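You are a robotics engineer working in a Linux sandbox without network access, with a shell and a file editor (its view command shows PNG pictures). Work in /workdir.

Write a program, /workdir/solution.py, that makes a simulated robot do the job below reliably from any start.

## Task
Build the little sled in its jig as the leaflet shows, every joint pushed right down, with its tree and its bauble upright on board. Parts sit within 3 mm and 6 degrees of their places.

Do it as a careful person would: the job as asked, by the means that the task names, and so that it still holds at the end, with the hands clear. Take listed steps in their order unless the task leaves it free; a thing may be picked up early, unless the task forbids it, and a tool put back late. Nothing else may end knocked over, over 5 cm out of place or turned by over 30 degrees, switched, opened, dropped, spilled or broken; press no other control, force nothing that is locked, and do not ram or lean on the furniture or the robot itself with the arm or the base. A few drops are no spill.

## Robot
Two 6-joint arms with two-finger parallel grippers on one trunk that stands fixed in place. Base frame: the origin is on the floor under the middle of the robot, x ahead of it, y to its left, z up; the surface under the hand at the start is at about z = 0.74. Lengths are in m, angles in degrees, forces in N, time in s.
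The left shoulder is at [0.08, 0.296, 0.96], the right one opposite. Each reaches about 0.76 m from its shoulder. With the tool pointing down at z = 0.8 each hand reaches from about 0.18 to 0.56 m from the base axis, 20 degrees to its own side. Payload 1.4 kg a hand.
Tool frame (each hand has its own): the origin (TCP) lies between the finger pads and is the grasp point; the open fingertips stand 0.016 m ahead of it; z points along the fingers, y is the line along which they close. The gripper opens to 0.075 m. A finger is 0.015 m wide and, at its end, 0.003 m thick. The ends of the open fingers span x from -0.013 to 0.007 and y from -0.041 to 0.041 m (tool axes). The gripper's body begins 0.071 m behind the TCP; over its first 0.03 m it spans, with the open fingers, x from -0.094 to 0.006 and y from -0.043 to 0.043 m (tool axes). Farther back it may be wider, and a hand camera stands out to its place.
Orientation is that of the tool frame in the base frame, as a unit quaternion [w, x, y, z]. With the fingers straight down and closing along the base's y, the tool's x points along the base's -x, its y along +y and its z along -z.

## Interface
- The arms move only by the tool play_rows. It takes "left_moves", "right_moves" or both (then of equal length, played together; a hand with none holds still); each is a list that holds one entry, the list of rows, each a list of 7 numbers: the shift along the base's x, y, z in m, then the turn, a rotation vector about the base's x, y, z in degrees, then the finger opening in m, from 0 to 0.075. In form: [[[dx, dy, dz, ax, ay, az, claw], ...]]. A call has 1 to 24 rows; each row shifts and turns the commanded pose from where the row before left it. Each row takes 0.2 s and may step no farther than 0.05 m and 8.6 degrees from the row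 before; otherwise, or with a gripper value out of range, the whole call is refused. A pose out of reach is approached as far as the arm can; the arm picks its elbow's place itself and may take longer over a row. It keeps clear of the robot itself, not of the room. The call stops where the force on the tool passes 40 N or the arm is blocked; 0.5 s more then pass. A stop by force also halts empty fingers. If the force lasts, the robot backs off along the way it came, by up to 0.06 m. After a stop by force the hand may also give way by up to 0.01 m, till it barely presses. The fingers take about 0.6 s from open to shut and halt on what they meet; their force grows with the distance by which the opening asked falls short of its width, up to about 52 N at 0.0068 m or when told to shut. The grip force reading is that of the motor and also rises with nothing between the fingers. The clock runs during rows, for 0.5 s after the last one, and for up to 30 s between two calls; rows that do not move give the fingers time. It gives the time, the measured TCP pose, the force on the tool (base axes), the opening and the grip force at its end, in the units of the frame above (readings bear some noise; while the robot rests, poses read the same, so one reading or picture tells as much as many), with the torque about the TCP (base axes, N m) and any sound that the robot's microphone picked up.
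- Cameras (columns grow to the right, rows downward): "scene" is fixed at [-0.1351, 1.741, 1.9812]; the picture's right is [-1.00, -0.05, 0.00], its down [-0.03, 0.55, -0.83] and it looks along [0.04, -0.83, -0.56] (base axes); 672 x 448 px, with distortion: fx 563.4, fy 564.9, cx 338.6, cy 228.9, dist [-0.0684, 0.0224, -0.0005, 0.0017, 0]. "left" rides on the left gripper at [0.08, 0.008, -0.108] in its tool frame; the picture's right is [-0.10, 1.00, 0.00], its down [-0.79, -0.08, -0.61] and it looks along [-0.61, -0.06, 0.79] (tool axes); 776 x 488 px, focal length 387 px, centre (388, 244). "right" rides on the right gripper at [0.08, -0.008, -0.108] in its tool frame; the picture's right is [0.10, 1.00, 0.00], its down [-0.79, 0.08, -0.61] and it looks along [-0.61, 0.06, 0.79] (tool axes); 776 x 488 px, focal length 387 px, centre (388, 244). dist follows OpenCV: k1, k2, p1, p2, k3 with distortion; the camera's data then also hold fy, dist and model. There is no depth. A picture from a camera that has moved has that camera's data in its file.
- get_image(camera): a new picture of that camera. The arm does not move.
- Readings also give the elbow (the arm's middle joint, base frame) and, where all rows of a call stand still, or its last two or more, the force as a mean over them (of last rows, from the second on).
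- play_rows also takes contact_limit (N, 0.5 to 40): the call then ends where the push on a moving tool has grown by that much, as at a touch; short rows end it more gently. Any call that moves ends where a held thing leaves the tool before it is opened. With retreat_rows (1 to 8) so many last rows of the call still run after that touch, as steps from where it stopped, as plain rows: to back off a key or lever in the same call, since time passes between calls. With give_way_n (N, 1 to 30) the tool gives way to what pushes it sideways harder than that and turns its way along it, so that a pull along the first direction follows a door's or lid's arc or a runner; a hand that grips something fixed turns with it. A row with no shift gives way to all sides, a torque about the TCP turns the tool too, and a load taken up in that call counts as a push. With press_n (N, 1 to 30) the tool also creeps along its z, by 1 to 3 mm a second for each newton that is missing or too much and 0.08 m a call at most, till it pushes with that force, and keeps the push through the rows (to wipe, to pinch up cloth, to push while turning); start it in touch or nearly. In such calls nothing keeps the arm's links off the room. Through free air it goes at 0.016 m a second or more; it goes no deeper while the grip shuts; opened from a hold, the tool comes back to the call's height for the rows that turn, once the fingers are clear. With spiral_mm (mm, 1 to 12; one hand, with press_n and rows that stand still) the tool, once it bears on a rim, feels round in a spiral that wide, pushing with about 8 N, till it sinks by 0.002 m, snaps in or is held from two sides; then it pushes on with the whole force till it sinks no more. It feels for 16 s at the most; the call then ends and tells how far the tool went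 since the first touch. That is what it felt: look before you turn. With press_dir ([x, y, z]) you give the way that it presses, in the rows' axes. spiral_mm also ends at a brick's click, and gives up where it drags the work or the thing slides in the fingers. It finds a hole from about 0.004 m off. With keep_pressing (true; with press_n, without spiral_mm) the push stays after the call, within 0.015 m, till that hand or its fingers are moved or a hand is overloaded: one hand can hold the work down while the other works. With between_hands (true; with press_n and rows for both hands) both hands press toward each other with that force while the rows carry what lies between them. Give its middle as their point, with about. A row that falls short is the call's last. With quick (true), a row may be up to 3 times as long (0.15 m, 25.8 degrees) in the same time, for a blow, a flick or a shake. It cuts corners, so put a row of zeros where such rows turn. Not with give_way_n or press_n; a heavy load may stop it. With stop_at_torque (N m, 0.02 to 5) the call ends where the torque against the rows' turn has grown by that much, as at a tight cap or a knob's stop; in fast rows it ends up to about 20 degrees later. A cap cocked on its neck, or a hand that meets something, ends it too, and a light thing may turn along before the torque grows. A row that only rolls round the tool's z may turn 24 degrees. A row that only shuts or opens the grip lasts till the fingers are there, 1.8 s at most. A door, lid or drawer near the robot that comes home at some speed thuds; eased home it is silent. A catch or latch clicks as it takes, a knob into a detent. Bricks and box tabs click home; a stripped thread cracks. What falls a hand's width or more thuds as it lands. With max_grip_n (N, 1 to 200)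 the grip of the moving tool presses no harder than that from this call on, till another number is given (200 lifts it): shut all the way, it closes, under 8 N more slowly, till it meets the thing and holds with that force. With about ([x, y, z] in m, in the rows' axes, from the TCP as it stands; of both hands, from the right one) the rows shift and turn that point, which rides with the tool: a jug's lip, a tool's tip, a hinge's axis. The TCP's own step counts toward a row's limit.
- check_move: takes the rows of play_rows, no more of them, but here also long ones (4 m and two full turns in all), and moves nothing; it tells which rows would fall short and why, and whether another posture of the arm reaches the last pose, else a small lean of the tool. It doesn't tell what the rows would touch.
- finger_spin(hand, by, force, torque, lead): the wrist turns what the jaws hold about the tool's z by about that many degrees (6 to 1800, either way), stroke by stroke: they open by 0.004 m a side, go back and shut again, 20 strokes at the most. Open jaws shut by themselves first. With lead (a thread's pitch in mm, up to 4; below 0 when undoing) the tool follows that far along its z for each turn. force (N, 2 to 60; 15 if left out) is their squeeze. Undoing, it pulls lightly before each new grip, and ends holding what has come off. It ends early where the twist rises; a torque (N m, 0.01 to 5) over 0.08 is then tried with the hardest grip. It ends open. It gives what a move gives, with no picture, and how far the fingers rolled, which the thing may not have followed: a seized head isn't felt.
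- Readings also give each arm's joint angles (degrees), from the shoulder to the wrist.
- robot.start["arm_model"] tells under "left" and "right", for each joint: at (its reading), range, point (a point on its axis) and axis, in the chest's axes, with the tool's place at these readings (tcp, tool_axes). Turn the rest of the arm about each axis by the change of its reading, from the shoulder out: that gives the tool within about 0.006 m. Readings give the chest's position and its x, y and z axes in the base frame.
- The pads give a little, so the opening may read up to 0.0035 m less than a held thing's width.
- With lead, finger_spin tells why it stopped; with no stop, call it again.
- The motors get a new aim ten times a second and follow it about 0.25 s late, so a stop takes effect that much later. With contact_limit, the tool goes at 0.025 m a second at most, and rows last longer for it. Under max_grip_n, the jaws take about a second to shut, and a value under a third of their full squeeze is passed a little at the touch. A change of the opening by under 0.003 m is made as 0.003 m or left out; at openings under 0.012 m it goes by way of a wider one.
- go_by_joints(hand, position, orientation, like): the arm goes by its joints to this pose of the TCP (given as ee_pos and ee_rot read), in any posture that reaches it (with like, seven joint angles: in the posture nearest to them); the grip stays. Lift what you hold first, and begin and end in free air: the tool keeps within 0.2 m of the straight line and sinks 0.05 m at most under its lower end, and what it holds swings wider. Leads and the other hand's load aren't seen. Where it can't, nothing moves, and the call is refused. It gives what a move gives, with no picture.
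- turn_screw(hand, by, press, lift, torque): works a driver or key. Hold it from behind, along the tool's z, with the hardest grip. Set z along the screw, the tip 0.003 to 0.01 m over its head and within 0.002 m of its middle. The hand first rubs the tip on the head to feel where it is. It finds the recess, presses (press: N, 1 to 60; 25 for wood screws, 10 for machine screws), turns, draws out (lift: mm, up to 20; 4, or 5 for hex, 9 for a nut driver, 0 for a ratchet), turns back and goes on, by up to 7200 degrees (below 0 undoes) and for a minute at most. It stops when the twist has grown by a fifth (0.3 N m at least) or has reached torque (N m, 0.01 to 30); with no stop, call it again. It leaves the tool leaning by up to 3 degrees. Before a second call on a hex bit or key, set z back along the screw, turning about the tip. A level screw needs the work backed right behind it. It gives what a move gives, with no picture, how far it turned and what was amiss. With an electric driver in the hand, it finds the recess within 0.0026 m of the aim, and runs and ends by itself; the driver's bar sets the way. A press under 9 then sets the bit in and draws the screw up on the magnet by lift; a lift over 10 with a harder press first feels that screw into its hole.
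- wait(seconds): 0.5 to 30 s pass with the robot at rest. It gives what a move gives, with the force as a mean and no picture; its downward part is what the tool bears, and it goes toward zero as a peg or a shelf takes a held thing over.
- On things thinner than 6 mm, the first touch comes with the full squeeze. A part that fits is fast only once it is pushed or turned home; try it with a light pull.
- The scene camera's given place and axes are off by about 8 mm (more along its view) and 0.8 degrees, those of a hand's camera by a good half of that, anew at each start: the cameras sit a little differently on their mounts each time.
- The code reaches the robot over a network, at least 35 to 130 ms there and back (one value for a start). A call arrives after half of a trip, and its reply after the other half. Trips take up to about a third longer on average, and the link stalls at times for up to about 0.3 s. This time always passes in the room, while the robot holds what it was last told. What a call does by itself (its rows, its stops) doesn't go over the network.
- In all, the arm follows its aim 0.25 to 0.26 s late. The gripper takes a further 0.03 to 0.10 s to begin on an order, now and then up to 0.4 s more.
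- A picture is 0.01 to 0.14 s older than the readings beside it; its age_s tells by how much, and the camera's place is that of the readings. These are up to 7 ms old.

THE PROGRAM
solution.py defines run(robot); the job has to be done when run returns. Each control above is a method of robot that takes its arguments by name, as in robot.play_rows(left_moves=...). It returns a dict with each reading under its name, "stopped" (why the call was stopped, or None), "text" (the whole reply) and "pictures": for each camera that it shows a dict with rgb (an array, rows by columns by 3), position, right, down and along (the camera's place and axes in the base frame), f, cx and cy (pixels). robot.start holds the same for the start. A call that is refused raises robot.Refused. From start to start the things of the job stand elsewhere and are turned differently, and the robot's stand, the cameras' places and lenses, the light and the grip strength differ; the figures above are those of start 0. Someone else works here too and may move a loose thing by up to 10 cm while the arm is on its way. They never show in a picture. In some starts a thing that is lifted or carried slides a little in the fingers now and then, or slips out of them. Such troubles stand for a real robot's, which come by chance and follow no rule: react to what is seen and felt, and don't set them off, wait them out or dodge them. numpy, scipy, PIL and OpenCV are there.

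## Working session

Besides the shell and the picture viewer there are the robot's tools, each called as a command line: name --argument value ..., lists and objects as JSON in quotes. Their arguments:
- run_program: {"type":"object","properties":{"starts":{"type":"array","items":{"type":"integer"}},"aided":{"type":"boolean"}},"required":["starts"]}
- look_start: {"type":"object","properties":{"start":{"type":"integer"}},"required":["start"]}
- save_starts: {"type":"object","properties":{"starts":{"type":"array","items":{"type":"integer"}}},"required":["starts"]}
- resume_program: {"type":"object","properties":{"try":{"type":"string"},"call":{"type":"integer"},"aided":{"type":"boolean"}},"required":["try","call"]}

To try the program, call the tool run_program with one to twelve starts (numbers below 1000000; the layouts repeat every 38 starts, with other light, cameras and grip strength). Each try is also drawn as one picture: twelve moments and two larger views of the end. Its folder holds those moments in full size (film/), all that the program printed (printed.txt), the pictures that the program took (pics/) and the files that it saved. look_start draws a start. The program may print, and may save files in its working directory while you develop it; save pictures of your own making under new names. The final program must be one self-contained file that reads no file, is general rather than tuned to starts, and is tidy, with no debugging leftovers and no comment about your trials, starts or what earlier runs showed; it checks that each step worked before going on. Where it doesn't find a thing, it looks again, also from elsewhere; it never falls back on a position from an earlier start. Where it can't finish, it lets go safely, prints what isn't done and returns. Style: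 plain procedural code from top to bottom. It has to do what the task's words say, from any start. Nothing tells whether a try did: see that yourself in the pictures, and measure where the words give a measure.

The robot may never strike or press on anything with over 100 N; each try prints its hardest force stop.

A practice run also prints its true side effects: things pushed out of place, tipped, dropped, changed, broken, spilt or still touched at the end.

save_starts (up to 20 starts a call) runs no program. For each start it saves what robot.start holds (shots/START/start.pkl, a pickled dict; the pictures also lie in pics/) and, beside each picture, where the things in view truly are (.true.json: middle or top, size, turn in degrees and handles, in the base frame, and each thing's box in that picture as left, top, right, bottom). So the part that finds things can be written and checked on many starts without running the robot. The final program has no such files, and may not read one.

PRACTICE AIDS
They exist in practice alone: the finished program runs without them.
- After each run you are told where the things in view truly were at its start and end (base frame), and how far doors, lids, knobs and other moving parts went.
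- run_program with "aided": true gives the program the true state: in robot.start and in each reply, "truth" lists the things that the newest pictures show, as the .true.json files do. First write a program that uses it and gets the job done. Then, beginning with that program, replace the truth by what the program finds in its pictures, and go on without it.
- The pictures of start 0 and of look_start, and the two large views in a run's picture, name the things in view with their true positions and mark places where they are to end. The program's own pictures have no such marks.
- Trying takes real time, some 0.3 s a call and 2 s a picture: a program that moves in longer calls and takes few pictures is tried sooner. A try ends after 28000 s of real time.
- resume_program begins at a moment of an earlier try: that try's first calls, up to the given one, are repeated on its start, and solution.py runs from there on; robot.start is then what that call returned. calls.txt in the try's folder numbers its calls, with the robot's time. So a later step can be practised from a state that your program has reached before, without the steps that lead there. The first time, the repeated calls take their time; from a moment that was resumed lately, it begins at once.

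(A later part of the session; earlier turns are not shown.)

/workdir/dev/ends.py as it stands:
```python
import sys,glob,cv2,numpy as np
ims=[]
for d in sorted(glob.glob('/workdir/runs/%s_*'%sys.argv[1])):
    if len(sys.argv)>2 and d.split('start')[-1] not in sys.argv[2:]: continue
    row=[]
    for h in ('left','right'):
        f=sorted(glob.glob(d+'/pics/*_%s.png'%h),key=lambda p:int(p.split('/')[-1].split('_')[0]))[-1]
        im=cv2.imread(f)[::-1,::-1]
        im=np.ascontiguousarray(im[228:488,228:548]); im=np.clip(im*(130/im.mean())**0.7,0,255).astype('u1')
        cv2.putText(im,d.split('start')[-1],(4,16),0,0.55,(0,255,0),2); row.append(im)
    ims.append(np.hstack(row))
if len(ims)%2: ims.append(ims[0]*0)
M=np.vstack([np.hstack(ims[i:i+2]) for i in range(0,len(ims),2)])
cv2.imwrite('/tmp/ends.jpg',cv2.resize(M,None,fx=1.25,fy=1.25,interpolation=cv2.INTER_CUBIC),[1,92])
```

View /tmp/ends.jpg

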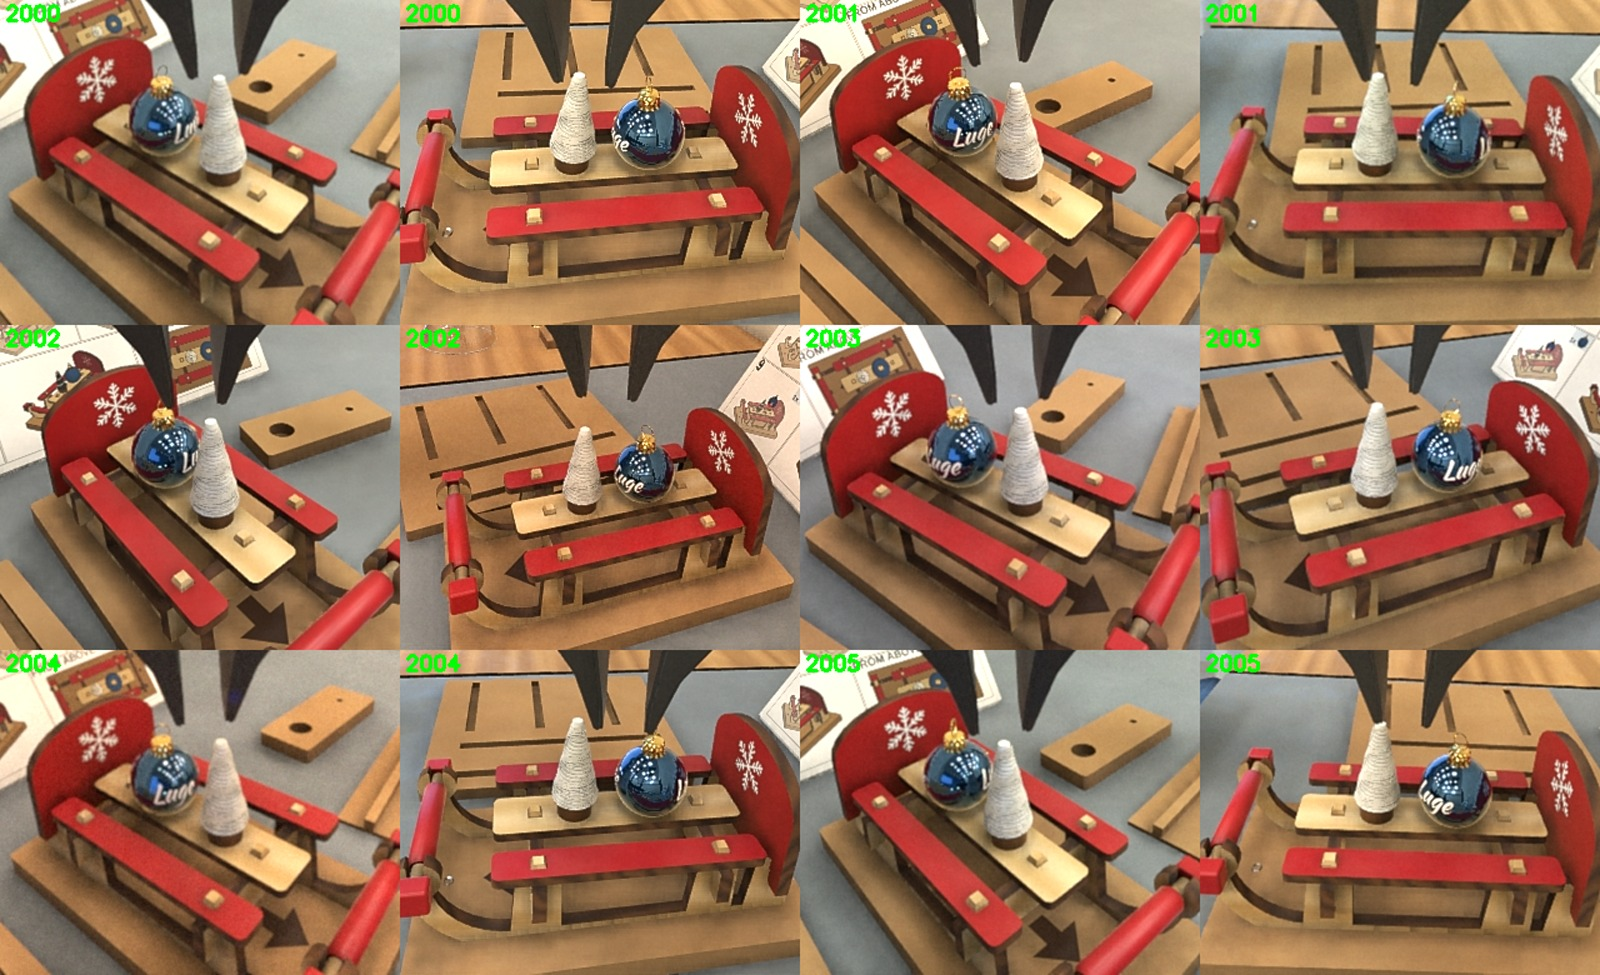

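run_program --starts '[2006,2007,2008,2009,2010,2011,2012,2013]'

```text
start 2006: the program ran to its end; ended at 1215 s after 966 calls; force stops 0; side effects: none; picture: runs/086_start2006/film.png
truly, at the start (base frame, m): sled runner middle [0.416, 0.246, 0.778], turned -88.0 degrees; sled runner middle [0.417, 0.201, 0.778], turned -88.0 degrees; cross bearer middle [0.338, 0.326, 0.76], turned -88.0 degrees; cross bearer middle [0.257, 0.071, 0.756], turned 88.0 degrees; backrest middle [0.488, 0.33, 0.784], turned -88.0 degrees; narrow slat middle [0.312, -0.091, 0.756], turned -108.0 degrees; narrow slat middle [0.275, -0.205, 0.756], turned -108.0 degrees; wide slat middle [0.293, -0.148, 0.756], turned -108.0 degrees; tow bar middle [0.554, -0.126, 0.748], turned -97.0 degrees; small bauble middle [0.632, -0.162, 0.758], turned 23.0 degrees; mini yarn tree middle [0.513, -0.23, 0.777], turned 32.0 degrees; green mailer left front ear middle [0.255, -0.463, 0.741], turned to -0.0 degrees (shut 90.0, open 0.0); green mailer left outer wall middle [0.325, -0.445, 0.741], turned to -0.0 degrees (shut 90.0, open 0.0); green mailer left wall top middle [0.325, -0.41, 0.741], turned to -0.0 degrees (shut 90.0, open 0.0); green mailer left inner wall middle [0.325, -0.376, 0.741], turned to -0.0 degrees (shut 90.0, open 0.0); green mailer left back ear middle [0.395, -0.463, 0.741], turned to 0.0 degrees (shut 90.0, open 0.0)
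truly, at the end (base frame, m): sled runner middle [0.407, 0.12, 0.782], turned -90.0 degrees; sled runner middle [0.407, 0.04, 0.782], turned -90.0 degrees; cross bearer middle [0.367, 0.08, 0.794], turned 90.0 degrees; cross bearer middle [0.472, 0.08, 0.794], turned 90.0 degrees; backrest middle [0.509, 0.08, 0.818], turned -90.0 degrees; narrow slat middle [0.42, 0.038, 0.803], turned -90.0 degrees; narrow slat middle [0.42, 0.122, 0.803], turned 90.0 degrees; wide slat middle [0.42, 0.08, 0.803], turned -90.0 degrees; tow bar middle [0.305, 0.08, 0.804], turned -90.0 degrees; small bauble middle [0.441, 0.08, 0.835], turned -77.0 degrees; mini yarn tree middle [0.392, 0.08, 0.834], turned -94.0 degrees; green mailer left wall top middle [0.325, -0.41, 0.741], turned to -0.0 degrees (shut 90.0, open 0.0); green mailer left outer wall middle [0.325, -0.445, 0.741], turned to -0.0 degrees (shut 90.0, open 0.0); green mailer left inner wall middle [0.325, -0.376, 0.741], turned to -0.0 degrees (shut 90.0, open 0.0); green mailer left front ear middle [0.255, -0.463, 0.741], turned to -0.0 degrees (shut 90.0, open 0.0); green mailer left back ear middle [0.395, -0.463, 0.741], turned to 0.0 degrees (shut 90.0, open 0.0)
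truly, parts that move: green mailer left front ear turns from 90 (shut) to 0 (open) degrees: -0 at the start, -0 to -0 on the way, -0 at the end; green mailer left outer wall turns from 90 (shut) to 0 (open) degrees: -0 at the start, -0 to -0 on the way, -0 at the end; green mailer left wall top turns from 90 (shut) to 0 (open) degrees: -0 at the start, -0 to -0 on the way, -0 at the end; green mailer left inner wall turns from 90 (shut) to 0 (open) degrees: -0 at the start, -0 to -0 on the way, -0 at the end; green mailer left back ear turns from 90 (shut) to 0 (open) degrees: 0 at the start, 0 to 0 on the way, 0 at the end; green mailer left lid wing turns from 90 (shut) to 0 (open) degrees: 0 at the start, 0 to 0 on the way, 0 at the end
The sled is built.

start 2007: the program ran to its end; ended at 1063 s after 920 calls; force stops 0; side effects: none; picture: runs/086_start2007/film.png
truly, at the start (base frame, m): sled runner middle [0.568, -0.148, 0.778], turned -144.0 degrees; sled runner middle [0.532, -0.175, 0.778], turned -144.0 degrees; cross bearer middle [0.483, 0.044, 0.756], turned 53.0 degrees; cross bearer middle [0.632, -0.096, 0.76], turned -144.0 degrees; backrest middle [0.679, -0.161, 0.784], turned -144.0 degrees; narrow slat middle [0.34, -0.29, 0.756], turned -134.0 degrees; narrow slat middle [0.256, -0.376, 0.756], turned -134.0 degrees; wide slat middle [0.298, -0.333, 0.756], turned -134.0 degrees; tow bar middle [0.453, -0.61, 0.748], turned -59.0 degrees; small bauble middle [0.446, -0.457, 0.772], turned -106.0 degrees; mini yarn tree middle [0.397, -0.52, 0.777], turned -162.0 degrees; slat rest middle [0.298, -0.333, 0.746], turned -134.0 degrees; ornament rack middle [0.355, -0.454, 0.748], turned -135.0 degrees; green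 mailer left inner wall middle [0.07, -0.531, 0.741], turned to -0.0 degrees (shut 90.0, open 0.0)
truly, at the end (base frame, m): sled runner middle [0.479, -0.238, 0.782], turned -135.0 degrees; sled runner middle [0.423, -0.294, 0.782], turned -135.0 degrees; cross bearer middle [0.423, -0.238, 0.794], turned 45.0 degrees; cross bearer middle [0.497, -0.312, 0.794], turned -135.0 degrees; backrest middle [0.523, -0.338, 0.818], turned -135.0 degrees; narrow slat middle [0.43, -0.305, 0.804], turned -135.0 degrees; narrow slat middle [0.49, -0.245, 0.804], turned -135.0 degrees; wide slat middle [0.46, -0.275, 0.803], turned -135.0 degrees; tow bar middle [0.379, -0.193, 0.805], turned 45.0 degrees; small bauble middle [0.475, -0.289, 0.836], turned -77.0 degrees; mini yarn tree middle [0.441, -0.255, 0.834], turned 66.0 degrees; ornament rack middle [0.355, -0.454, 0.748], turned -135.0 degrees; slat rest middle [0.298, -0.333, 0.746], turned -134.0 degrees; green mailer left inner wall middle [0.07, -0.531, 0.741], turned to -0.0 degrees (shut 90.0, open 0.0); green mailer left back ear middle [0.059, -0.642, 0.741], turned to 0.0 degrees (shut 90.0, open 0.0); green mailer left lid wing middle [0.106, -0.694, 0.741], turned to 0.0 degrees (shut 90.0, open 0.0)
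truly, parts that move: green mailer left inner wall turns from 90 (shut) to 0 (open) degrees: -0 at the start, -0 to -0 on the way, -0 at the end; green mailer left back ear turns from 90 (shut) to 0 (open) degrees: 0 at the start, 0 to 0 on the way, 0 at the end; green mailer left lid wing turns from 90 (shut) to 0 (open) degrees: 0 at the start, 0 to 0 on the way, 0 at the end
The sled is built.

start 2008: the program ran to its end; ended at 1025 s after 855 calls; force stops 0; side effects: none; picture: runs/086_start2008/film.png
truly, at the start (base frame, m): sled runner middle [0.436, 0.234, 0.778], turned -93.0 degrees; sled runner middle [0.434, 0.189, 0.778], turned -93.0 degrees; cross bearer middle [0.636, 0.184, 0.756], turned 62.0 degrees; cross bearer middle [0.436, 0.419, 0.756], turned 180.0 degrees; backrest middle [0.515, 0.312, 0.784], turned -93.0 degrees; narrow slat middle [0.358, -0.047, 0.756], turned -105.0 degrees; narrow slat middle [0.327, -0.163, 0.756], turned -105.0 degrees; wide slat middle [0.343, -0.105, 0.756], turned -105.0 degrees; tow bar middle [0.62, 0.005, 0.748], turned -69.0 degrees; small bauble middle [0.574, -0.021, 0.772], turned 37.0 degrees; mini yarn tree middle [0.628, -0.207, 0.777], turned -34.0 degrees; slat rest middle [0.343, -0.105, 0.746], turned -105.0 degrees; ornament rack middle [0.503, -0.061, 0.748], turned -100.0 degrees; clear dome middle [0.387, 0.58, 0.777], turned -90.0 degrees; green mailer left inner wall middle [0.375, -0.376, 0.741], turned to -0.0 degrees (shut 90.0, open 0.0); name board middle [0.537, 0.54, 0.763], turned -90.0 degrees
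truly, at the end (base frame, m): sled runner middle [0.457, 0.12, 0.782], turned -90.0 degrees; sled runner middle [0.457, 0.04, 0.782], turned -90.0 degrees; cross bearer middle [0.522, 0.08, 0.794], turned 90.0 degrees; cross bearer middle [0.417, 0.08, 0.794], turned 90.0 degrees; backrest middle [0.559, 0.079, 0.819], turned -90.0 degrees; narrow slat middle [0.469, 0.038, 0.804], turned -90.0 degrees; narrow slat middle [0.469, 0.122, 0.804], turned -90.0 degrees; wide slat middle [0.469, 0.08, 0.803], turned -90.0 degrees; tow bar middle [0.355, 0.079, 0.804], turned 90.0 degrees; small bauble middle [0.489, 0.08, 0.836], turned -3.0 degrees; mini yarn tree middle [0.441, 0.08, 0.834], turned -6.0 degrees; green mailer left front ear middle [0.305, -0.463, 0.741], turned to -0.0 degrees (shut 90.0, open 0.0); green mailer left wall top middle [0.375, -0.41, 0.741], turned to -0.0 degrees (shut 90.0, open 0.0); green mailer left outer wall middle [0.375, -0.445, 0.741], turned to -0.0 degrees (shut 90.0, open 0.0); green mailer left inner wall middle [0.375, -0.376, 0.741], turned to -0.0 degrees (shut 90.0, open 0.0); clear dome middle [0.387, 0.58, 0.777], turned -90.0 degrees
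truly, parts that move: green mailer left inner wall turns from 90 (shut) to 0 (open) degrees: -0 at the start, -0 to -0 on the way, -0 at the end; green mailer left front ear turns from 90 (shut) to 0 (open) degrees: -0 at the start, -0 to -0 on the way, -0 at the end; green mailer left outer wall turns from 90 (shut) to 0 (open) degrees: -0 at the start, -0 to -0 on the way, -0 at the end; green mailer left back ear turns from 90 (shut) to 0 (open) degrees: 0 at the start, 0 to 0 on the way, 0 at the end; green mailer front wall turns from 90 (shut) to 0 (open) degrees: -0 at the start, -0 to -0 on the way, -0 at the end; green mailer left wall top turns from 90 (shut) to 0 (open) degrees: -0 at the start, -0 to -0 on the way, -0 at the end; green mailer left lid wing turns from 90 (shut) to 0 (open) degrees: 0 at the start, 0 to 0 on the way, 0 at the end; green mailer lid turns from 90 (shut) to 0 (open) degrees: -0 at the start, -0 to -0 on the way, -0 at the end
The sled is built.

start 2009: the program ran to its end; ended at 382 s after 233 calls; force stops 0; side effects: none; picture: runs/086_start2009/film.png
truly, at the start (base frame, m): sled runner middle [0.401, 0.351, 0.778], turned -89.0 degrees; sled runner middle [0.401, 0.306, 0.778], turned -89.0 degrees; cross bearer middle [0.248, 0.238, 0.756], turned -85.0 degrees; cross bearer middle [0.49, 0.273, 0.756], turned 0.0 degrees; backrest middle [0.475, 0.434, 0.784], turned -89.0 degrees; narrow slat middle [0.296, 0.071, 0.756], turned -80.0 degrees; narrow slat middle [0.317, -0.047, 0.756], turned -80.0 degrees; wide slat middle [0.307, 0.012, 0.756], turned -80.0 degrees; tow bar middle [0.35, -0.185, 0.748], turned 17.0 degrees; small bauble middle [0.573, 0.007, 0.772], turned -29.0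 degrees; mini yarn tree middle [0.592, -0.094, 0.777], turned -93.0 degrees; slat rest middle [0.307, 0.012, 0.746], turned -80.0 degrees; ornament rack middle [0.472, -0.02, 0.748], turned -90.0 degrees; slotted rack middle [0.41, 0.391, 0.745], turned -89.0 degrees; green mailer left inner wall middle [0.325, -0.276, 0.741], turned to -0.0 degrees (shut 90.0, open 0.0); green mailer left wall top middle [0.325, -0.31, 0.741], turned to -0.0 degrees (shut 90.0, open 0.0)
truly, at the end (base frame, m): sled runner middle [0.407, 0.22, 0.782], turned -90.0 degrees; sled runner middle [0.407, 0.14, 0.782], turned -90.0 degrees; cross bearer middle [0.248, 0.238, 0.756], turned -85.0 degrees; cross bearer middle [0.488, 0.27, 0.744], turned 2.0 degrees; backrest middle [0.475, 0.434, 0.784], turned -89.0 degrees; narrow slat middle [0.296, 0.071, 0.756], turned -80.0 degrees; narrow slat middle [0.317, -0.047, 0.756], turned -80.0 degrees; wide slat middle [0.307, 0.012, 0.756], turned -80.0 degrees; tow bar middle [0.35, -0.185, 0.748], turned 17.0 degrees; small bauble middle [0.573, 0.007, 0.772], turned -29.0 degrees; mini yarn tree middle [0.592, -0.094, 0.777], turned -93.0 degrees; green mailer left front ear middle [0.255, -0.363, 0.741], turned to -0.0 degrees (shut 90.0, open 0.0); green mailer left outer wall middle [0.325, -0.345, 0.741], turned to -0.0 degrees (shut 90.0, open 0.0); slotted rack middle [0.41, 0.391, 0.745], turned -89.0 degrees; green mailer front wall middle [0.253, -0.48, 0.741], turned to -0.0 degrees (shut 90.0, open 0.0); green mailer middle [0.325, -0.48, 0.741], turned -90.0 degrees
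truly, parts that move: green mailer left inner wall turns from 90 (shut) to 0 (open) degrees: -0 at the start, -0 to -0 on the way, -0 at the end; green mailer left wall top turns from 90 (shut) to 0 (open) degrees: -0 at the start, -0 to -0 on the way, -0 at the end; green mailer left front ear turns from 90 (shut) to 0 (open) degrees: -0 at the start, -0 to -0 on the way, -0 at the end; green mailer left outer wall turns from 90 (shut) to 0 (open) degrees: -0 at the start, -0 to -0 on the way, -0 at the end; green mailer front wall turns from 90 (shut) to 0 (open) degrees: -0 at the start, -0 to -0 on the way, -0 at the end; green mailer left back ear turns from 90 (shut) to 0 (open) degrees: 0 at the start, 0 to 0 on the way, 0 at the end; green mailer left lid wing turns from 90 (shut) to 0 (open) degrees: 0 at the start, 0 to 0 on the way, 0 at the end; green mailer back wall turns from 90 (shut) to 0 (open) degrees: -0 at the start, -0 to -0 on the way, -0 at the end
Not done: bearer 1 is not fitted; bearer 2 is not fitted; wide slat is not fitted; narrow slat 1 is not fitted; narrow slat 2 is not fitted; backrest is not fitted; tow bar is not fitted; tree is not fitted; bauble is not fitted

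start 2010: the program ran to its end; ended at 1094 s after 899 calls; force stops 0; side effects: none; picture: runs/086_start2010/film.png
truly, at the start (base frame, m): sled runner middle [0.437, 0.245, 0.778], turned -90.0 degrees; sled runner middle [0.437, 0.2, 0.778], turned -90.0 degrees; cross bearer middle [0.265, 0.252, 0.756], turned -59.0 degrees; cross bearer middle [0.606, 0.188, 0.756], turned 79.0 degrees; backrest middle [0.512, 0.327, 0.784], turned -90.0 degrees; narrow slat middle [0.325, -0.073, 0.756], turned -64.0 degrees; narrow slat middle [0.378, -0.18, 0.756], turned -64.0 degrees; wide slat middle [0.352, -0.127, 0.756], turned -64.0 degrees; tow bar middle [0.662, -0.19, 0.748], turned 28.0 degrees; small bauble middle [0.619, -0.034, 0.757], turned -64.0 degrees; mini yarn tree middle [0.524, -0.112, 0.783], turned -79.0 degrees; slat rest middle [0.352, -0.127, 0.746], turned -64.0 degrees; slotted rack middle [0.447, 0.285, 0.745], turned -90.0 degrees; ornament rack middle [0.517, -0.072, 0.748], turned -79.0 degrees; green mailer left inner wall middle [0.375, -0.376, 0.741], turned to -0.0 degrees (shut 90.0, open 0.0); green mailer left wall top middle [0.375, -0.41, 0.741], turned to -0.0 degrees (shut 90.0, open 0.0)
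truly, at the end (base frame, m): sled runner middle [0.457, 0.12, 0.782], turned -90.0 degrees; sled runner middle [0.456, 0.04, 0.782], turned -90.0 degrees; cross bearer middle [0.417, 0.08, 0.794], turned -90.0 degrees; cross bearer middle [0.522, 0.08, 0.794], turned 90.0 degrees; backrest middle [0.559, 0.08, 0.819], turned -90.0 degrees; narrow slat middle [0.469, 0.038, 0.803], turned -90.0 degrees; narrow slat middle [0.47, 0.122, 0.804], turned -90.0 degrees; wide slat middle [0.47, 0.08, 0.803], turned -90.0 degrees; tow bar middle [0.354, 0.08, 0.804], turned 89.0 degrees; small bauble middle [0.489, 0.081, 0.835], turned 177.0 degrees; mini yarn tree middle [0.442, 0.08, 0.834], turned -40.0 degrees; green mailer left front ear middle [0.305, -0.463, 0.741], turned to -0.0 degrees (shut 90.0, open 0.0); green mailer left wall top middle [0.375, -0.41, 0.741], turned to -0.0 degrees (shut 90.0, open 0.0); green mailer left outer wall middle [0.375, -0.445, 0.741], turned to -0.0 degrees (shut 90.0, open 0.0); green mailer left inner wall middle [0.375, -0.376, 0.741], turned to -0.0 degrees (shut 90.0, open 0.0); clear dome middle [0.387, 0.58, 0.777], turned -90.0 degrees
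truly, parts that move: green mailer left inner wall turns from 90 (shut) to 0 (open) degrees: -0 at the start, -0 to -0 on the way, -0 at the end; green mailer left wall top turns from 90 (shut) to 0 (open) degrees: -0 at the start, -0 to -0 on the way, -0 at the end; green mailer left front ear turns from 90 (shut) to 0 (open) degrees: -0 at the start, -0 to -0 on the way, -0 at the end; green mailer left outer wall turns from 90 (shut) to 0 (open) degrees: -0 at the start, -0 to -0 on the way, -0 at the end; green mailer left back ear turns from 90 (shut) to 0 (open) degrees: 0 at the start, 0 to 0 on the way, 0 at the end; green mailer left lid wing turns from 90 (shut) to 0 (open) degrees: 0 at the start, 0 to 0 on the way, 0 at the end; green mailer front wall turns from 90 (shut) to 0 (open) degrees: -0 at the start, -0 to -0 on the way, -0 at the end
The sled is built.

start 2011: the program ran to its end; ended at 956 s after 809 calls; force stops 0; side effects: none; picture: runs/086_start2011/film.png
truly, at the start (base frame, m): sled runner middle [0.463, 0.231, 0.778], turned -87.0 degrees; sled runner middle [0.465, 0.186, 0.778], turned -87.0 degrees; cross bearer middle [0.29, 0.126, 0.756], turned 123.0 degrees; cross bearer middle [0.454, 0.313, 0.76], turned -87.0 degrees; backrest middle [0.534, 0.317, 0.784], turned -87.0 degrees; narrow slat middle [0.337, -0.051, 0.756], turned -82.0 degrees; narrow slat middle [0.355, -0.17, 0.756], turned -82.0 degrees; wide slat middle [0.346, -0.11, 0.756], turned -82.0 degrees; tow bar middle [0.605, 0.072, 0.748], turned 92.0 degrees; small bauble middle [0.586, -0.131, 0.772], turned 46.0 degrees; mini yarn tree middle [0.512, -0.226, 0.777], turned -11.0 degrees; clear dome middle [0.387, 0.58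, 0.777], turned -90.0 degrees; slat rest middle [0.346, -0.11, 0.746], turned -82.0 degrees; ornament rack middle [0.522, -0.12, 0.748], turned -90.0 degrees; name board middle [0.537, 0.54, 0.763], turned -90.0 degrees; big bauble cap middle [0.527, 0.625, 0.756], turned -90.0 degrees
truly, at the end (base frame, m): sled runner middle [0.457, 0.12, 0.782], turned -90.0 degrees; sled runner middle [0.457, 0.04, 0.782], turned -90.0 degrees; cross bearer middle [0.522, 0.08, 0.794], turned 90.0 degrees; cross bearer middle [0.418, 0.08, 0.794], turned -90.0 degrees; backrest middle [0.56, 0.08, 0.818], turned -90.0 degrees; narrow slat middle [0.47, 0.038, 0.804], turned -90.0 degrees; narrow slat middle [0.47, 0.122, 0.803], turned -90.0 degrees; wide slat middle [0.47, 0.08, 0.803], turned -90.0 degrees; tow bar middle [0.355, 0.08, 0.804], turned -90.0 degrees; small bauble middle [0.49, 0.08, 0.835], turned 46.0 degrees; mini yarn tree middle [0.442, 0.08, 0.834], turned -36.0 degrees; green mailer left front ear middle [0.305, -0.463, 0.741], turned to -0.0 degrees (shut 90.0, open 0.0); green mailer left wall top middle [0.375, -0.41, 0.741], turned to -0.0 degrees (shut 90.0, open 0.0); green mailer left outer wall middle [0.375, -0.445, 0.741], turned to -0.0 degrees (shut 90.0, open 0.0); green mailer left inner wall middle [0.375, -0.376, 0.741], turned to -0.0 degrees (shut 90.0, open 0.0); clear dome middle [0.387, 0.58, 0.777], turned -90.0 degrees
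truly, parts that move: green mailer left inner wall turns from 90 (shut) to 0 (open) degrees: -0 at the start, -0 to -0 on the way, -0 at the end; green mailer left front ear turns from 90 (shut) to 0 (open) degrees: -0 at the start, -0 to -0 on the way, -0 at the end; green mailer left wall top turns from 90 (shut) to 0 (open) degrees: -0 at the start, -0 to -0 on the way, -0 at the end; green mailer left outer wall turns from 90 (shut) to 0 (open) degrees: -0 at the start, -0 to -0 on the way, -0 at the end; green mailer left back ear turns from 90 (shut) to 0 (open) degrees: 0 at the start, 0 to 0 on the way, 0 at the end; green mailer left lid wing turns from 90 (shut) to 0 (open) degrees: 0 at the start, 0 to 0 on the way, 0 at the end; green mailer front wall turns from 90 (shut) to 0 (open) degrees: -0 at the start, -0 to -0 on the way, -0 at the end
The sled is built.

start 2012: the program ran to its end; ended at 951 s after 864 calls; force stops 0; side effects: none; picture: runs/086_start2012/film.png
truly, at the start (base frame, m): sled runner middle [0.466, 0.295, 0.778], turned -89.0 degrees; sled runner middle [0.468, 0.25, 0.778], turned -89.0 degrees; cross bearer middle [0.355, 0.463, 0.756], turned -142.0 degrees; cross bearer middle [0.669, 0.176, 0.756], turned -105.0 degrees; backrest middle [0.54, 0.378, 0.784], turned -89.0 degrees; narrow slat middle [0.405, -0.051, 0.756], turned -81.0 degrees; narrow slat middle [0.424, -0.169, 0.756], turned -81.0 degrees; wide slat middle [0.415, -0.11, 0.756], turned -81.0 degrees; tow bar middle [0.698, -0.116, 0.748], turned -128.0 degrees; small bauble middle [0.479, 0.012, 0.772], turned -6.0 degrees; mini yarn tree middle [0.557, -0.102, 0.777], turned -115.0 degrees; green mailer left front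 ear middle [0.355, -0.413, 0.741], turned to -0.0 degrees (shut 90.0, open 0.0); green mailer front wall middle [0.353, -0.53, 0.741], turned to -0.0 degrees (shut 90.0, open 0.0); green mailer left outer wall middle [0.425, -0.395, 0.741], turned to -0.0 degrees (shut 90.0, open 0.0); green mailer left wall top middle [0.425, -0.36, 0.741], turned to -0.0 degrees (shut 90.0, open 0.0); green mailer left inner wall middle [0.425, -0.326, 0.741], turned to -0.0 degrees (shut 90.0, open 0.0)
truly, at the end (base frame, m): sled runner middle [0.506, 0.17, 0.782], turned -90.0 degrees; sled runner middle [0.506, 0.09, 0.782], turned -90.0 degrees; cross bearer middle [0.467, 0.13, 0.794], turned 90.0 degrees; cross bearer middle [0.572, 0.13, 0.794], turned -90.0 degrees; backrest middle [0.607, 0.13, 0.818], turned -90.0 degrees; narrow slat middle [0.519, 0.088, 0.804], turned -90.0 degrees; narrow slat middle [0.519, 0.172, 0.804], turned -90.0 degrees; wide slat middle [0.519, 0.13, 0.803], turned -90.0 degrees; tow bar middle [0.404, 0.13, 0.804], turned -90.0 degrees; small bauble middle [0.539, 0.13, 0.835], turned 24.0 degrees; mini yarn tree middle [0.491, 0.13, 0.834], turned -130.0 degrees; green mailer left front ear middle [0.355, -0.413, 0.741], turned to -0.0 degrees (shut 90.0, open 0.0); green mailer front wall middle [0.353, -0.53, 0.741], turned to -0.0 degrees (shut 90.0, open 0.0); green mailer left outer wall middle [0.425, -0.395, 0.741], turned to -0.0 degrees (shut 90.0, open 0.0); green mailer left wall top middle [0.425, -0.36, 0.741], turned to -0.0 degrees (shut 90.0, open 0.0); green mailer middle [0.425, -0.53, 0.741], turned -90.0 degrees
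truly, parts that move: green mailer left front ear turns from 90 (shut) to 0 (open) degrees: -0 at the start, -0 to -0 on the way, -0 at the end; green mailer front wall turns from 90 (shut) to 0 (open) degrees: -0 at the start, -0 to -0 on the way, -0 at the end; green mailer left outer wall turns from 90 (shut) to 0 (open) degrees: -0 at the start, -0 to -0 on the way, -0 at the end; green mailer left wall top turns from 90 (shut) to 0 (open) degrees: -0 at the start, -0 to -0 on the way, -0 at the end; green mailer left inner wall turns from 90 (shut) to 0 (open) degrees: -0 at the start, -0 to -0 on the way, -0 at the end; green mailer left back ear turns from 90 (shut) to 0 (open) degrees: 0 at the start, 0 to 0 on the way, 0 at the end; green mailer left lid wing turns from 90 (shut) to 0 (open) degrees: 0 at the start, 0 to 0 on the way, 0 at the end; green mailer back wall turns from 90 (shut) to 0 (open) degrees: -0 at the start, -0 to -0 on the way, -0 at the end
The sled is built.

start 2013: the program ran to its end; ended at 869 s after 764 calls; force stops 0; side effects: none; picture: runs/086_start2013/film.png
truly, at the start (base frame, m): sled runner middle [0.383, 0.293, 0.778], turned -87.0 degrees; sled runner middle [0.386, 0.249, 0.778], turned -87.0 degrees; cross bearer middle [0.542, 0.308, 0.756], turned -90.0 degrees; cross bearer middle [0.217, 0.204, 0.756], turned -102.0 degrees; backrest middle [0.454, 0.38, 0.784], turned -87.0 degrees; narrow slat middle [0.315, -0.051, 0.756], turned -102.0 degrees; narrow slat middle [0.29, -0.168, 0.756], turned -102.0 degrees; wide slat middle [0.302, -0.11, 0.756], turned -102.0 degrees; tow bar middle [0.516, -0.221, 0.748], turned 24.0 degrees; small bauble middle [0.471, 0.046, 0.77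], turned 177.0 degrees; mini yarn tree middle [0.519, -0.149, 0.777], turned 115.0 degrees; slat rest middle [0.302, -0.11, 0.746], turned -102.0 degrees; slotted rack middle [0.391, 0.334, 0.745], turned -87.0 degrees; ornament rack middle [0.453, -0.056, 0.748], turned -93.0 degrees; green mailer left inner wall middle [0.325, -0.326, 0.741], turned to -0.0 degrees (shut 90.0, open 0.0); green mailer left wall top middle [0.325, -0.36, 0.741], turned to -0.0 degrees (shut 90.0, open 0.0)
truly, at the end (base frame, m): sled runner middle [0.407, 0.17, 0.782], turned -90.0 degrees; sled runner middle [0.407, 0.09, 0.782], turned -90.0 degrees; cross bearer middle [0.472, 0.13, 0.794], turned 90.0 degrees; cross bearer middle [0.367, 0.13, 0.794], turned 90.0 degrees; backrest middle [0.509, 0.13, 0.818], turned -90.0 degrees; narrow slat middle [0.42, 0.088, 0.804], turned -90.0 degrees; narrow slat middle [0.42, 0.172, 0.803], turned -90.0 degrees; wide slat middle [0.42, 0.13, 0.803], turned -90.0 degrees; tow bar middle [0.304, 0.13, 0.804], turned 90.0 degrees; small bauble middle [0.439, 0.129, 0.835], turned -2.0 degrees; mini yarn tree middle [0.392, 0.13, 0.834], turned 115.0 degrees; green mailer left front ear middle [0.255, -0.413, 0.741], turned to -0.0 degrees (shut 90.0, open 0.0); green mailer left outer wall middle [0.325, -0.395, 0.741], turned to -0.0 degrees (shut 90.0, open 0.0); green mailer left wall top middle [0.325, -0.36, 0.741], turned to -0.0 degrees (shut 90.0, open 0.0); green mailer front wall middle [0.253, -0.53, 0.741], turned to -0.0 degrees (shut 90.0, open 0.0); green mailer left inner wall middle [0.325, -0.326, 0.741], turned to -0.0 degrees (shut 90.0, open 0.0)
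truly, parts that move: green mailer left inner wall turns from 90 (shut) to 0 (open) degrees: -0 at the start, -0 to -0 on the way, -0 at the end; green mailer left wall top turns from 90 (shut) to 0 (open) degrees: -0 at the start, -0 to -0 on the way, -0 at the end; green mailer left outer wall turns from 90 (shut) to 0 (open) degrees: -0 at the start, -0 to -0 on the way, -0 at the end; green mailer left front ear turns from 90 (shut) to 0 (open) degrees: -0 at the start, -0 to -0 on the way, -0 at the end; green mailer left back ear turns from 90 (shut) to 0 (open) degrees: 0 at the start, 0 to 0 on the way, 0 at the end; green mailer left lid wing turns from 90 (shut) to 0 (open) degrees: 0 at the start, 0 to 0 on the way, 0 at the end; green mailer tuck flap turns from 90 (shut) to 0 (open) degrees: -0 at the start, -0 to -0 on the way, -0 at the end; green mailer front wall turns from 90 (shut) to 0 (open) degrees: -0 at the start, -0 to -0 on the way, -0 at the end
The sled is built.
```

```bash
cd /workdir && python3 dev/ends.py 086 2006 2007 2008 2010 2011 2012 2013 && sed -n '100,233p' runs/086_start2009/calls.txt | awk '{printf "%s:%s:%s  ",$1,$2,substr($4,1,5)}'; echo; ls runs/086_start2009/pics/*.png | xargs -n1 basename | tr '\n' ' '
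```

```text
100:172.8:play_  101:172.9:get_i  102:173.1:get_i  103:174.6:play_  104:175.6:play_  105:176.6:play_  106:178.3:play_  107:179.9:play_  108:181.0:play_  109:182.4:play_  110:182.6:get_i  111:182.8:get_i  112:184.9:play_  113:187.0:play_  114:187.2:get_i  115:188.6:play_  116:190.8:play_  117:191.0:get_i  118:192.5:play_  119:196.2:play_  120:196.4:get_i  121:200.3:play_  122:205.8:play_  123:206.9:play_  124:207.0:get_i  125:225.9:play_  126:230.2:play_  127:235.8:play_  128:240.1:play_  129:240.2:get_i  130:241.8:play_  131:242.0:get_i  132:243.3:play_  133:244.3:play_  134:244.5:get_i  135:246.9:play_  136:248.0:play_  137:249.4:play_  138:255.1:play_  139:256.8:play_  140:262.1:play_  141:262.2:get_i  142:262.5:get_i  143:264.4:play_  144:264.6:get_i  145:264.8:get_i  146:266.3:play_  147:267.5:play_  148:268.6:play_  149:268.9:get_i  150:269.1:get_i  151:269.6:get_i  152:269.8:get_i  153:271.3:play_  154:271.4:get_i  155:271.6:get_i  156:273.0:play_  157:273.1:get_i  158:273.4:get_i  159:275.4:play_  160:276.9:play_  161:277.9:play_  162:279.4:play_  163:279.5:get_i  164:279.7:get_i  165:280.4:get_i  166:280.6:get_i  167:282.9:play_  168:288.6:play_  169:289.6:play_  170:289.7:get_i  171:291.3:play_  172:291.4:get_i  173:292.7:play_  174:293.8:play_  175:293.9:get_i  176:295.1:play_  177:297.4:play_  178:298.4:play_  179:299.9:play_  180:302.8:play_  181:307.7:play_  182:307.9:get_i  183:308.1:get_i  184:310.0:play_  185:310.1:get_i  186:310.3:get_i  187:311.6:play_  188:312.7:play_  189:312.8:get_i  190:313.0:get_i  191:314.6:play_  192:315.7:play_  193:316.7:play_  194:317.7:play_  195:317.9:get_i  196:318.1:get_i  197:321.1:play_  198:321.2:get_i  199:321.4:get_i  200:321.9:get_i  201:322.1:get_i  202:323.5:play_  203:323.7:get_i  204:323.9:get_i  205:325.3:play_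  206:325.4:get_i  207:325.6:get_i  208:327.6:play_  209:329.2:play_  210:330.3:play_  211:331.7:play_  212:331.9:get_i  213:332.1:get_i  214:332.7:get_i  215:332.9:get_i  216:343.6:play_  217:346.3:play_  218:346.4:get_i  219:347.7:play_  220:350.2:play_  221:350.4:get_i  222:351.8:play_  223:355.3:play_  224:355.5:get_i  225:359.4:play_  226:362.9:play_  227:363.0:get_i  228:364.4:play_  229:367.9:play_  230:368.0:get_i  231:374.3:play_  232:379.8:play_  233:381.4:play_  
000_left.png 000_right.png 000_scene.png 001_left.png 002_right.png 010_left.png 012_left.png 014_left.png 017_left.png 019_left.png 021_left.png 025_right.png 027_right.png 030_right.png 032_right.png 034_right.png 037_right.png 042_left.png 044_left.png 048_left.png 057_left.png 058_right.png 062_left.png 063_right.png 067_left.png 068_right.png 081_left.png 082_right.png 085_left.png 089_left.png 092_left.png 106_left.png 107_right.png 111_left.png 112_right.png 121_left.png 122_right.png 131_left.png 132_right.png 135_left.png 139_left.png 142_left.png 147_left.png 154_left.png 156_left.png 159_left.png 167_left.png 168_right.png 170_left.png 171_right.png 176_left.png 177_right.png 178_left.png 179_right.png 181_left.png 182_right.png 184_left.png 185_right.png 190_left.png 191_right.png 192_left.png 193_right.png 198_left.png 200_left.png 203_left.png 211_left.png 212_right.png 214_left.png 215_right.png 218_left.png 219_right.png 225_left.png 226_right.png 228_left.png 229_right.png 230_left.png 231_right.png 233_left.png 234_right.png 236_left.png 237_right.png 243_left.png 244_right.png 245_left.png 246_right.png 249_left.png 253_left.png 256_left.png 259_left.png 262_left.png 
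```

View /tmp/ends.jpg

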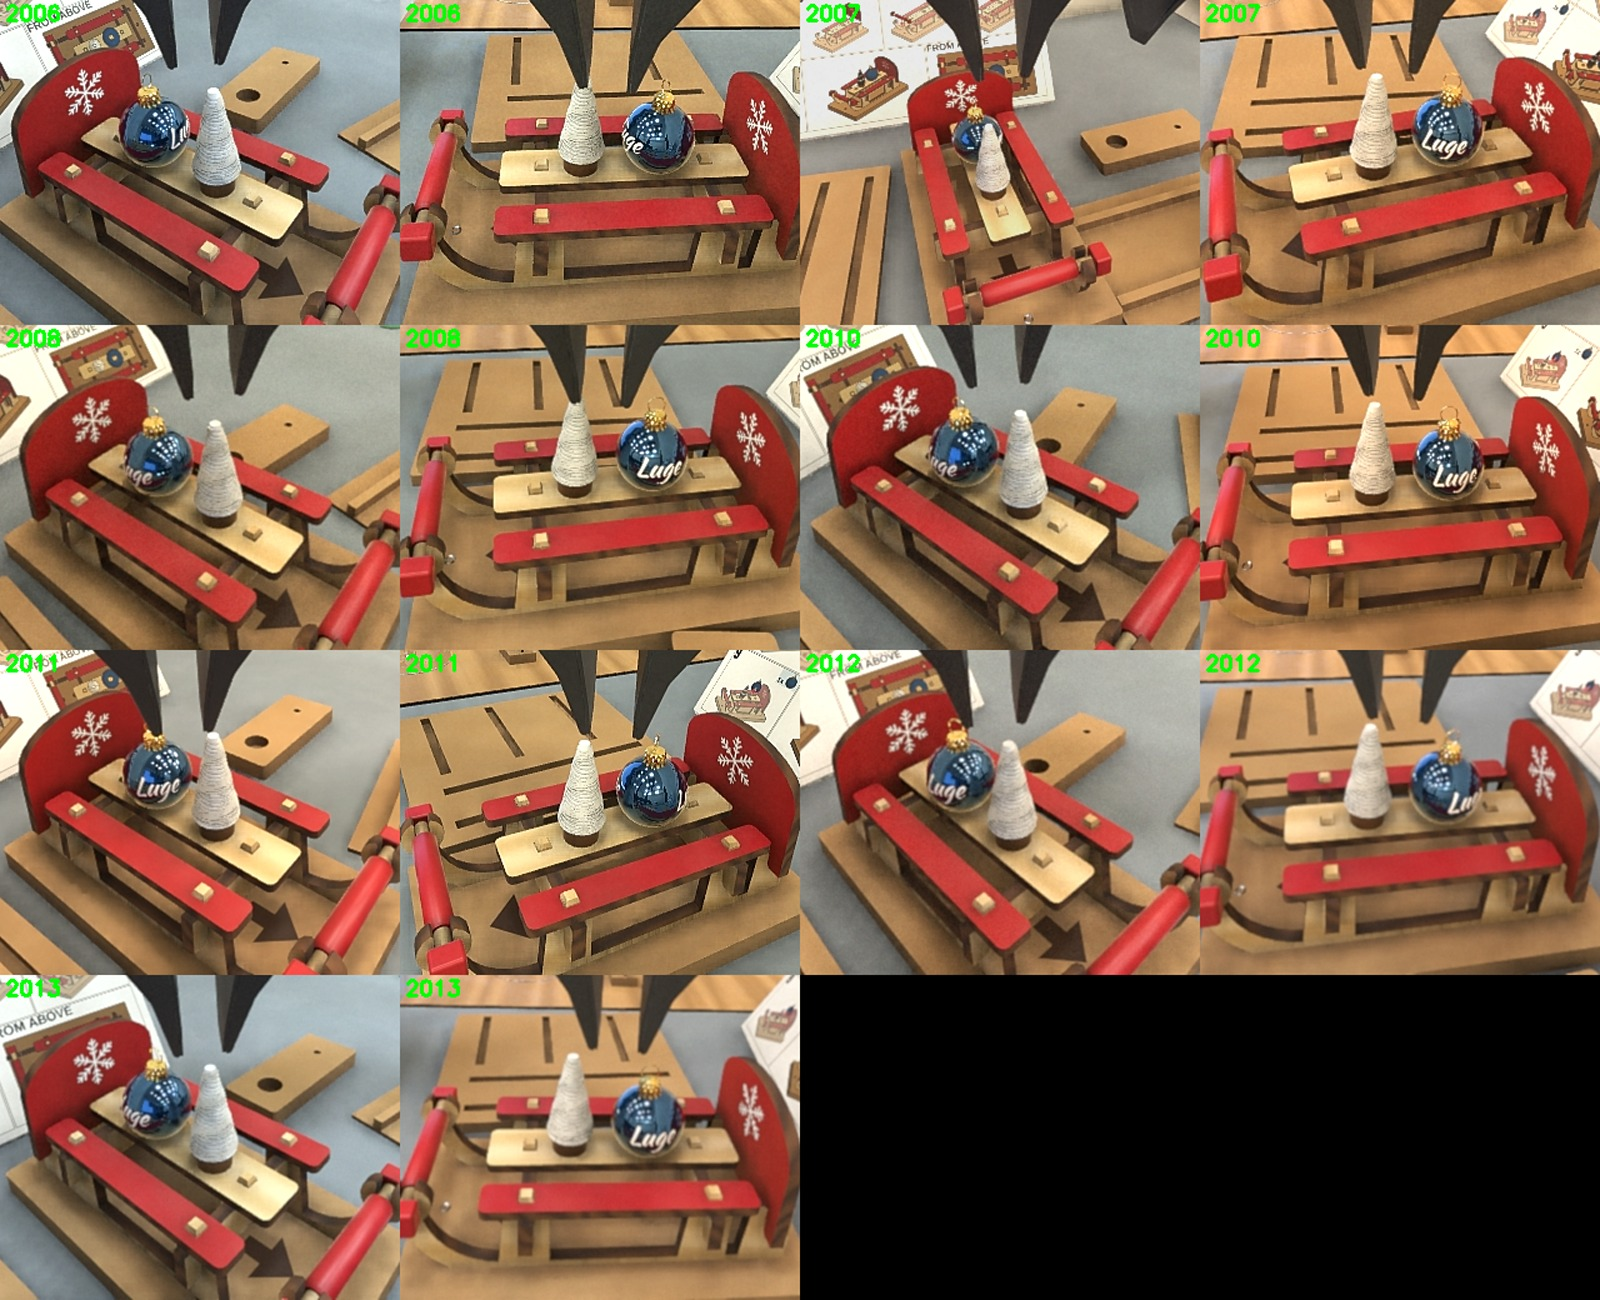

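View /workdir/runs/086_start2009/film.png

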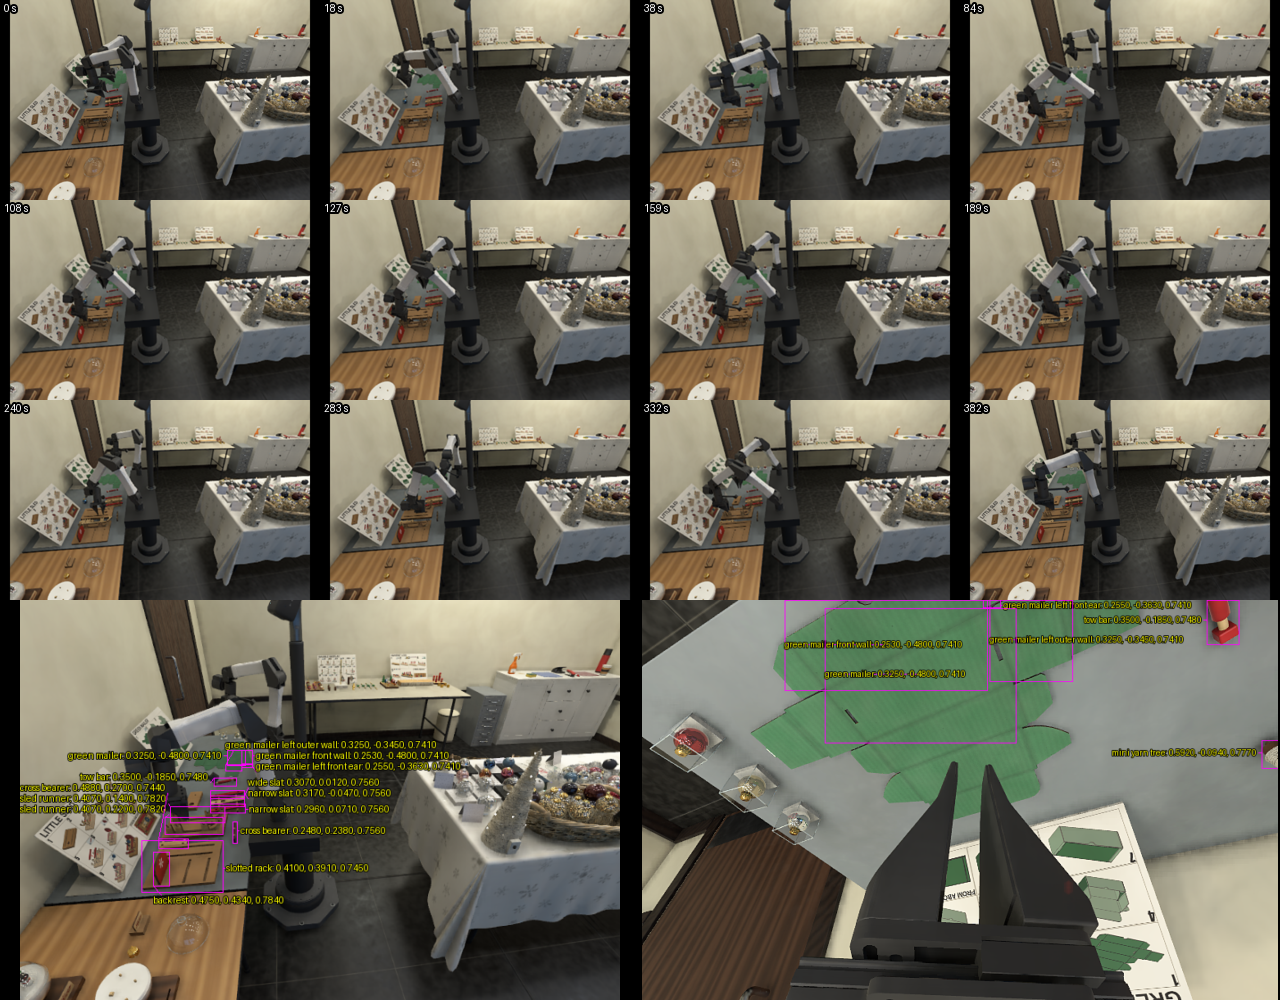

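```bash
cd /workdir && cat > dev/pp.py <<'E'
import sys,glob,cv2,numpy as np
d=glob.glob('/workdir/runs/'+sys.argv[1])[0]; ims=[]
for n in sys.argv[2:]:
    f=glob.glob(d+'/pics/%03d_*.png'%int(n))[0]
    im=np.ascontiguousarray(cv2.imread(f)[::-1,::-1]); im=np.clip(im*(120/im.mean())**0.7,0,255).astype('u1')
    im=cv2.resize(im,None,fx=0.6,fy=0.6,interpolation=cv2.INTER_AREA); cv2.putText(im,f.split('/')[-1][:-4],(4,16),0,0.55,(0,255,0),2); ims.append(im)
while len(ims)%3: ims.append(ims[0]*0)
cv2.imwrite('/tmp/v.jpg',np.vstack([np.hstack(ims[i:i+3]) for i in range(0,len(ims),3)]),[1,90])
E
python3 dev/pp.py 086_start2009 17 42 48 57 85 89 92 106 131 135 139 142 147 154 249
```

```text
(no output)
```

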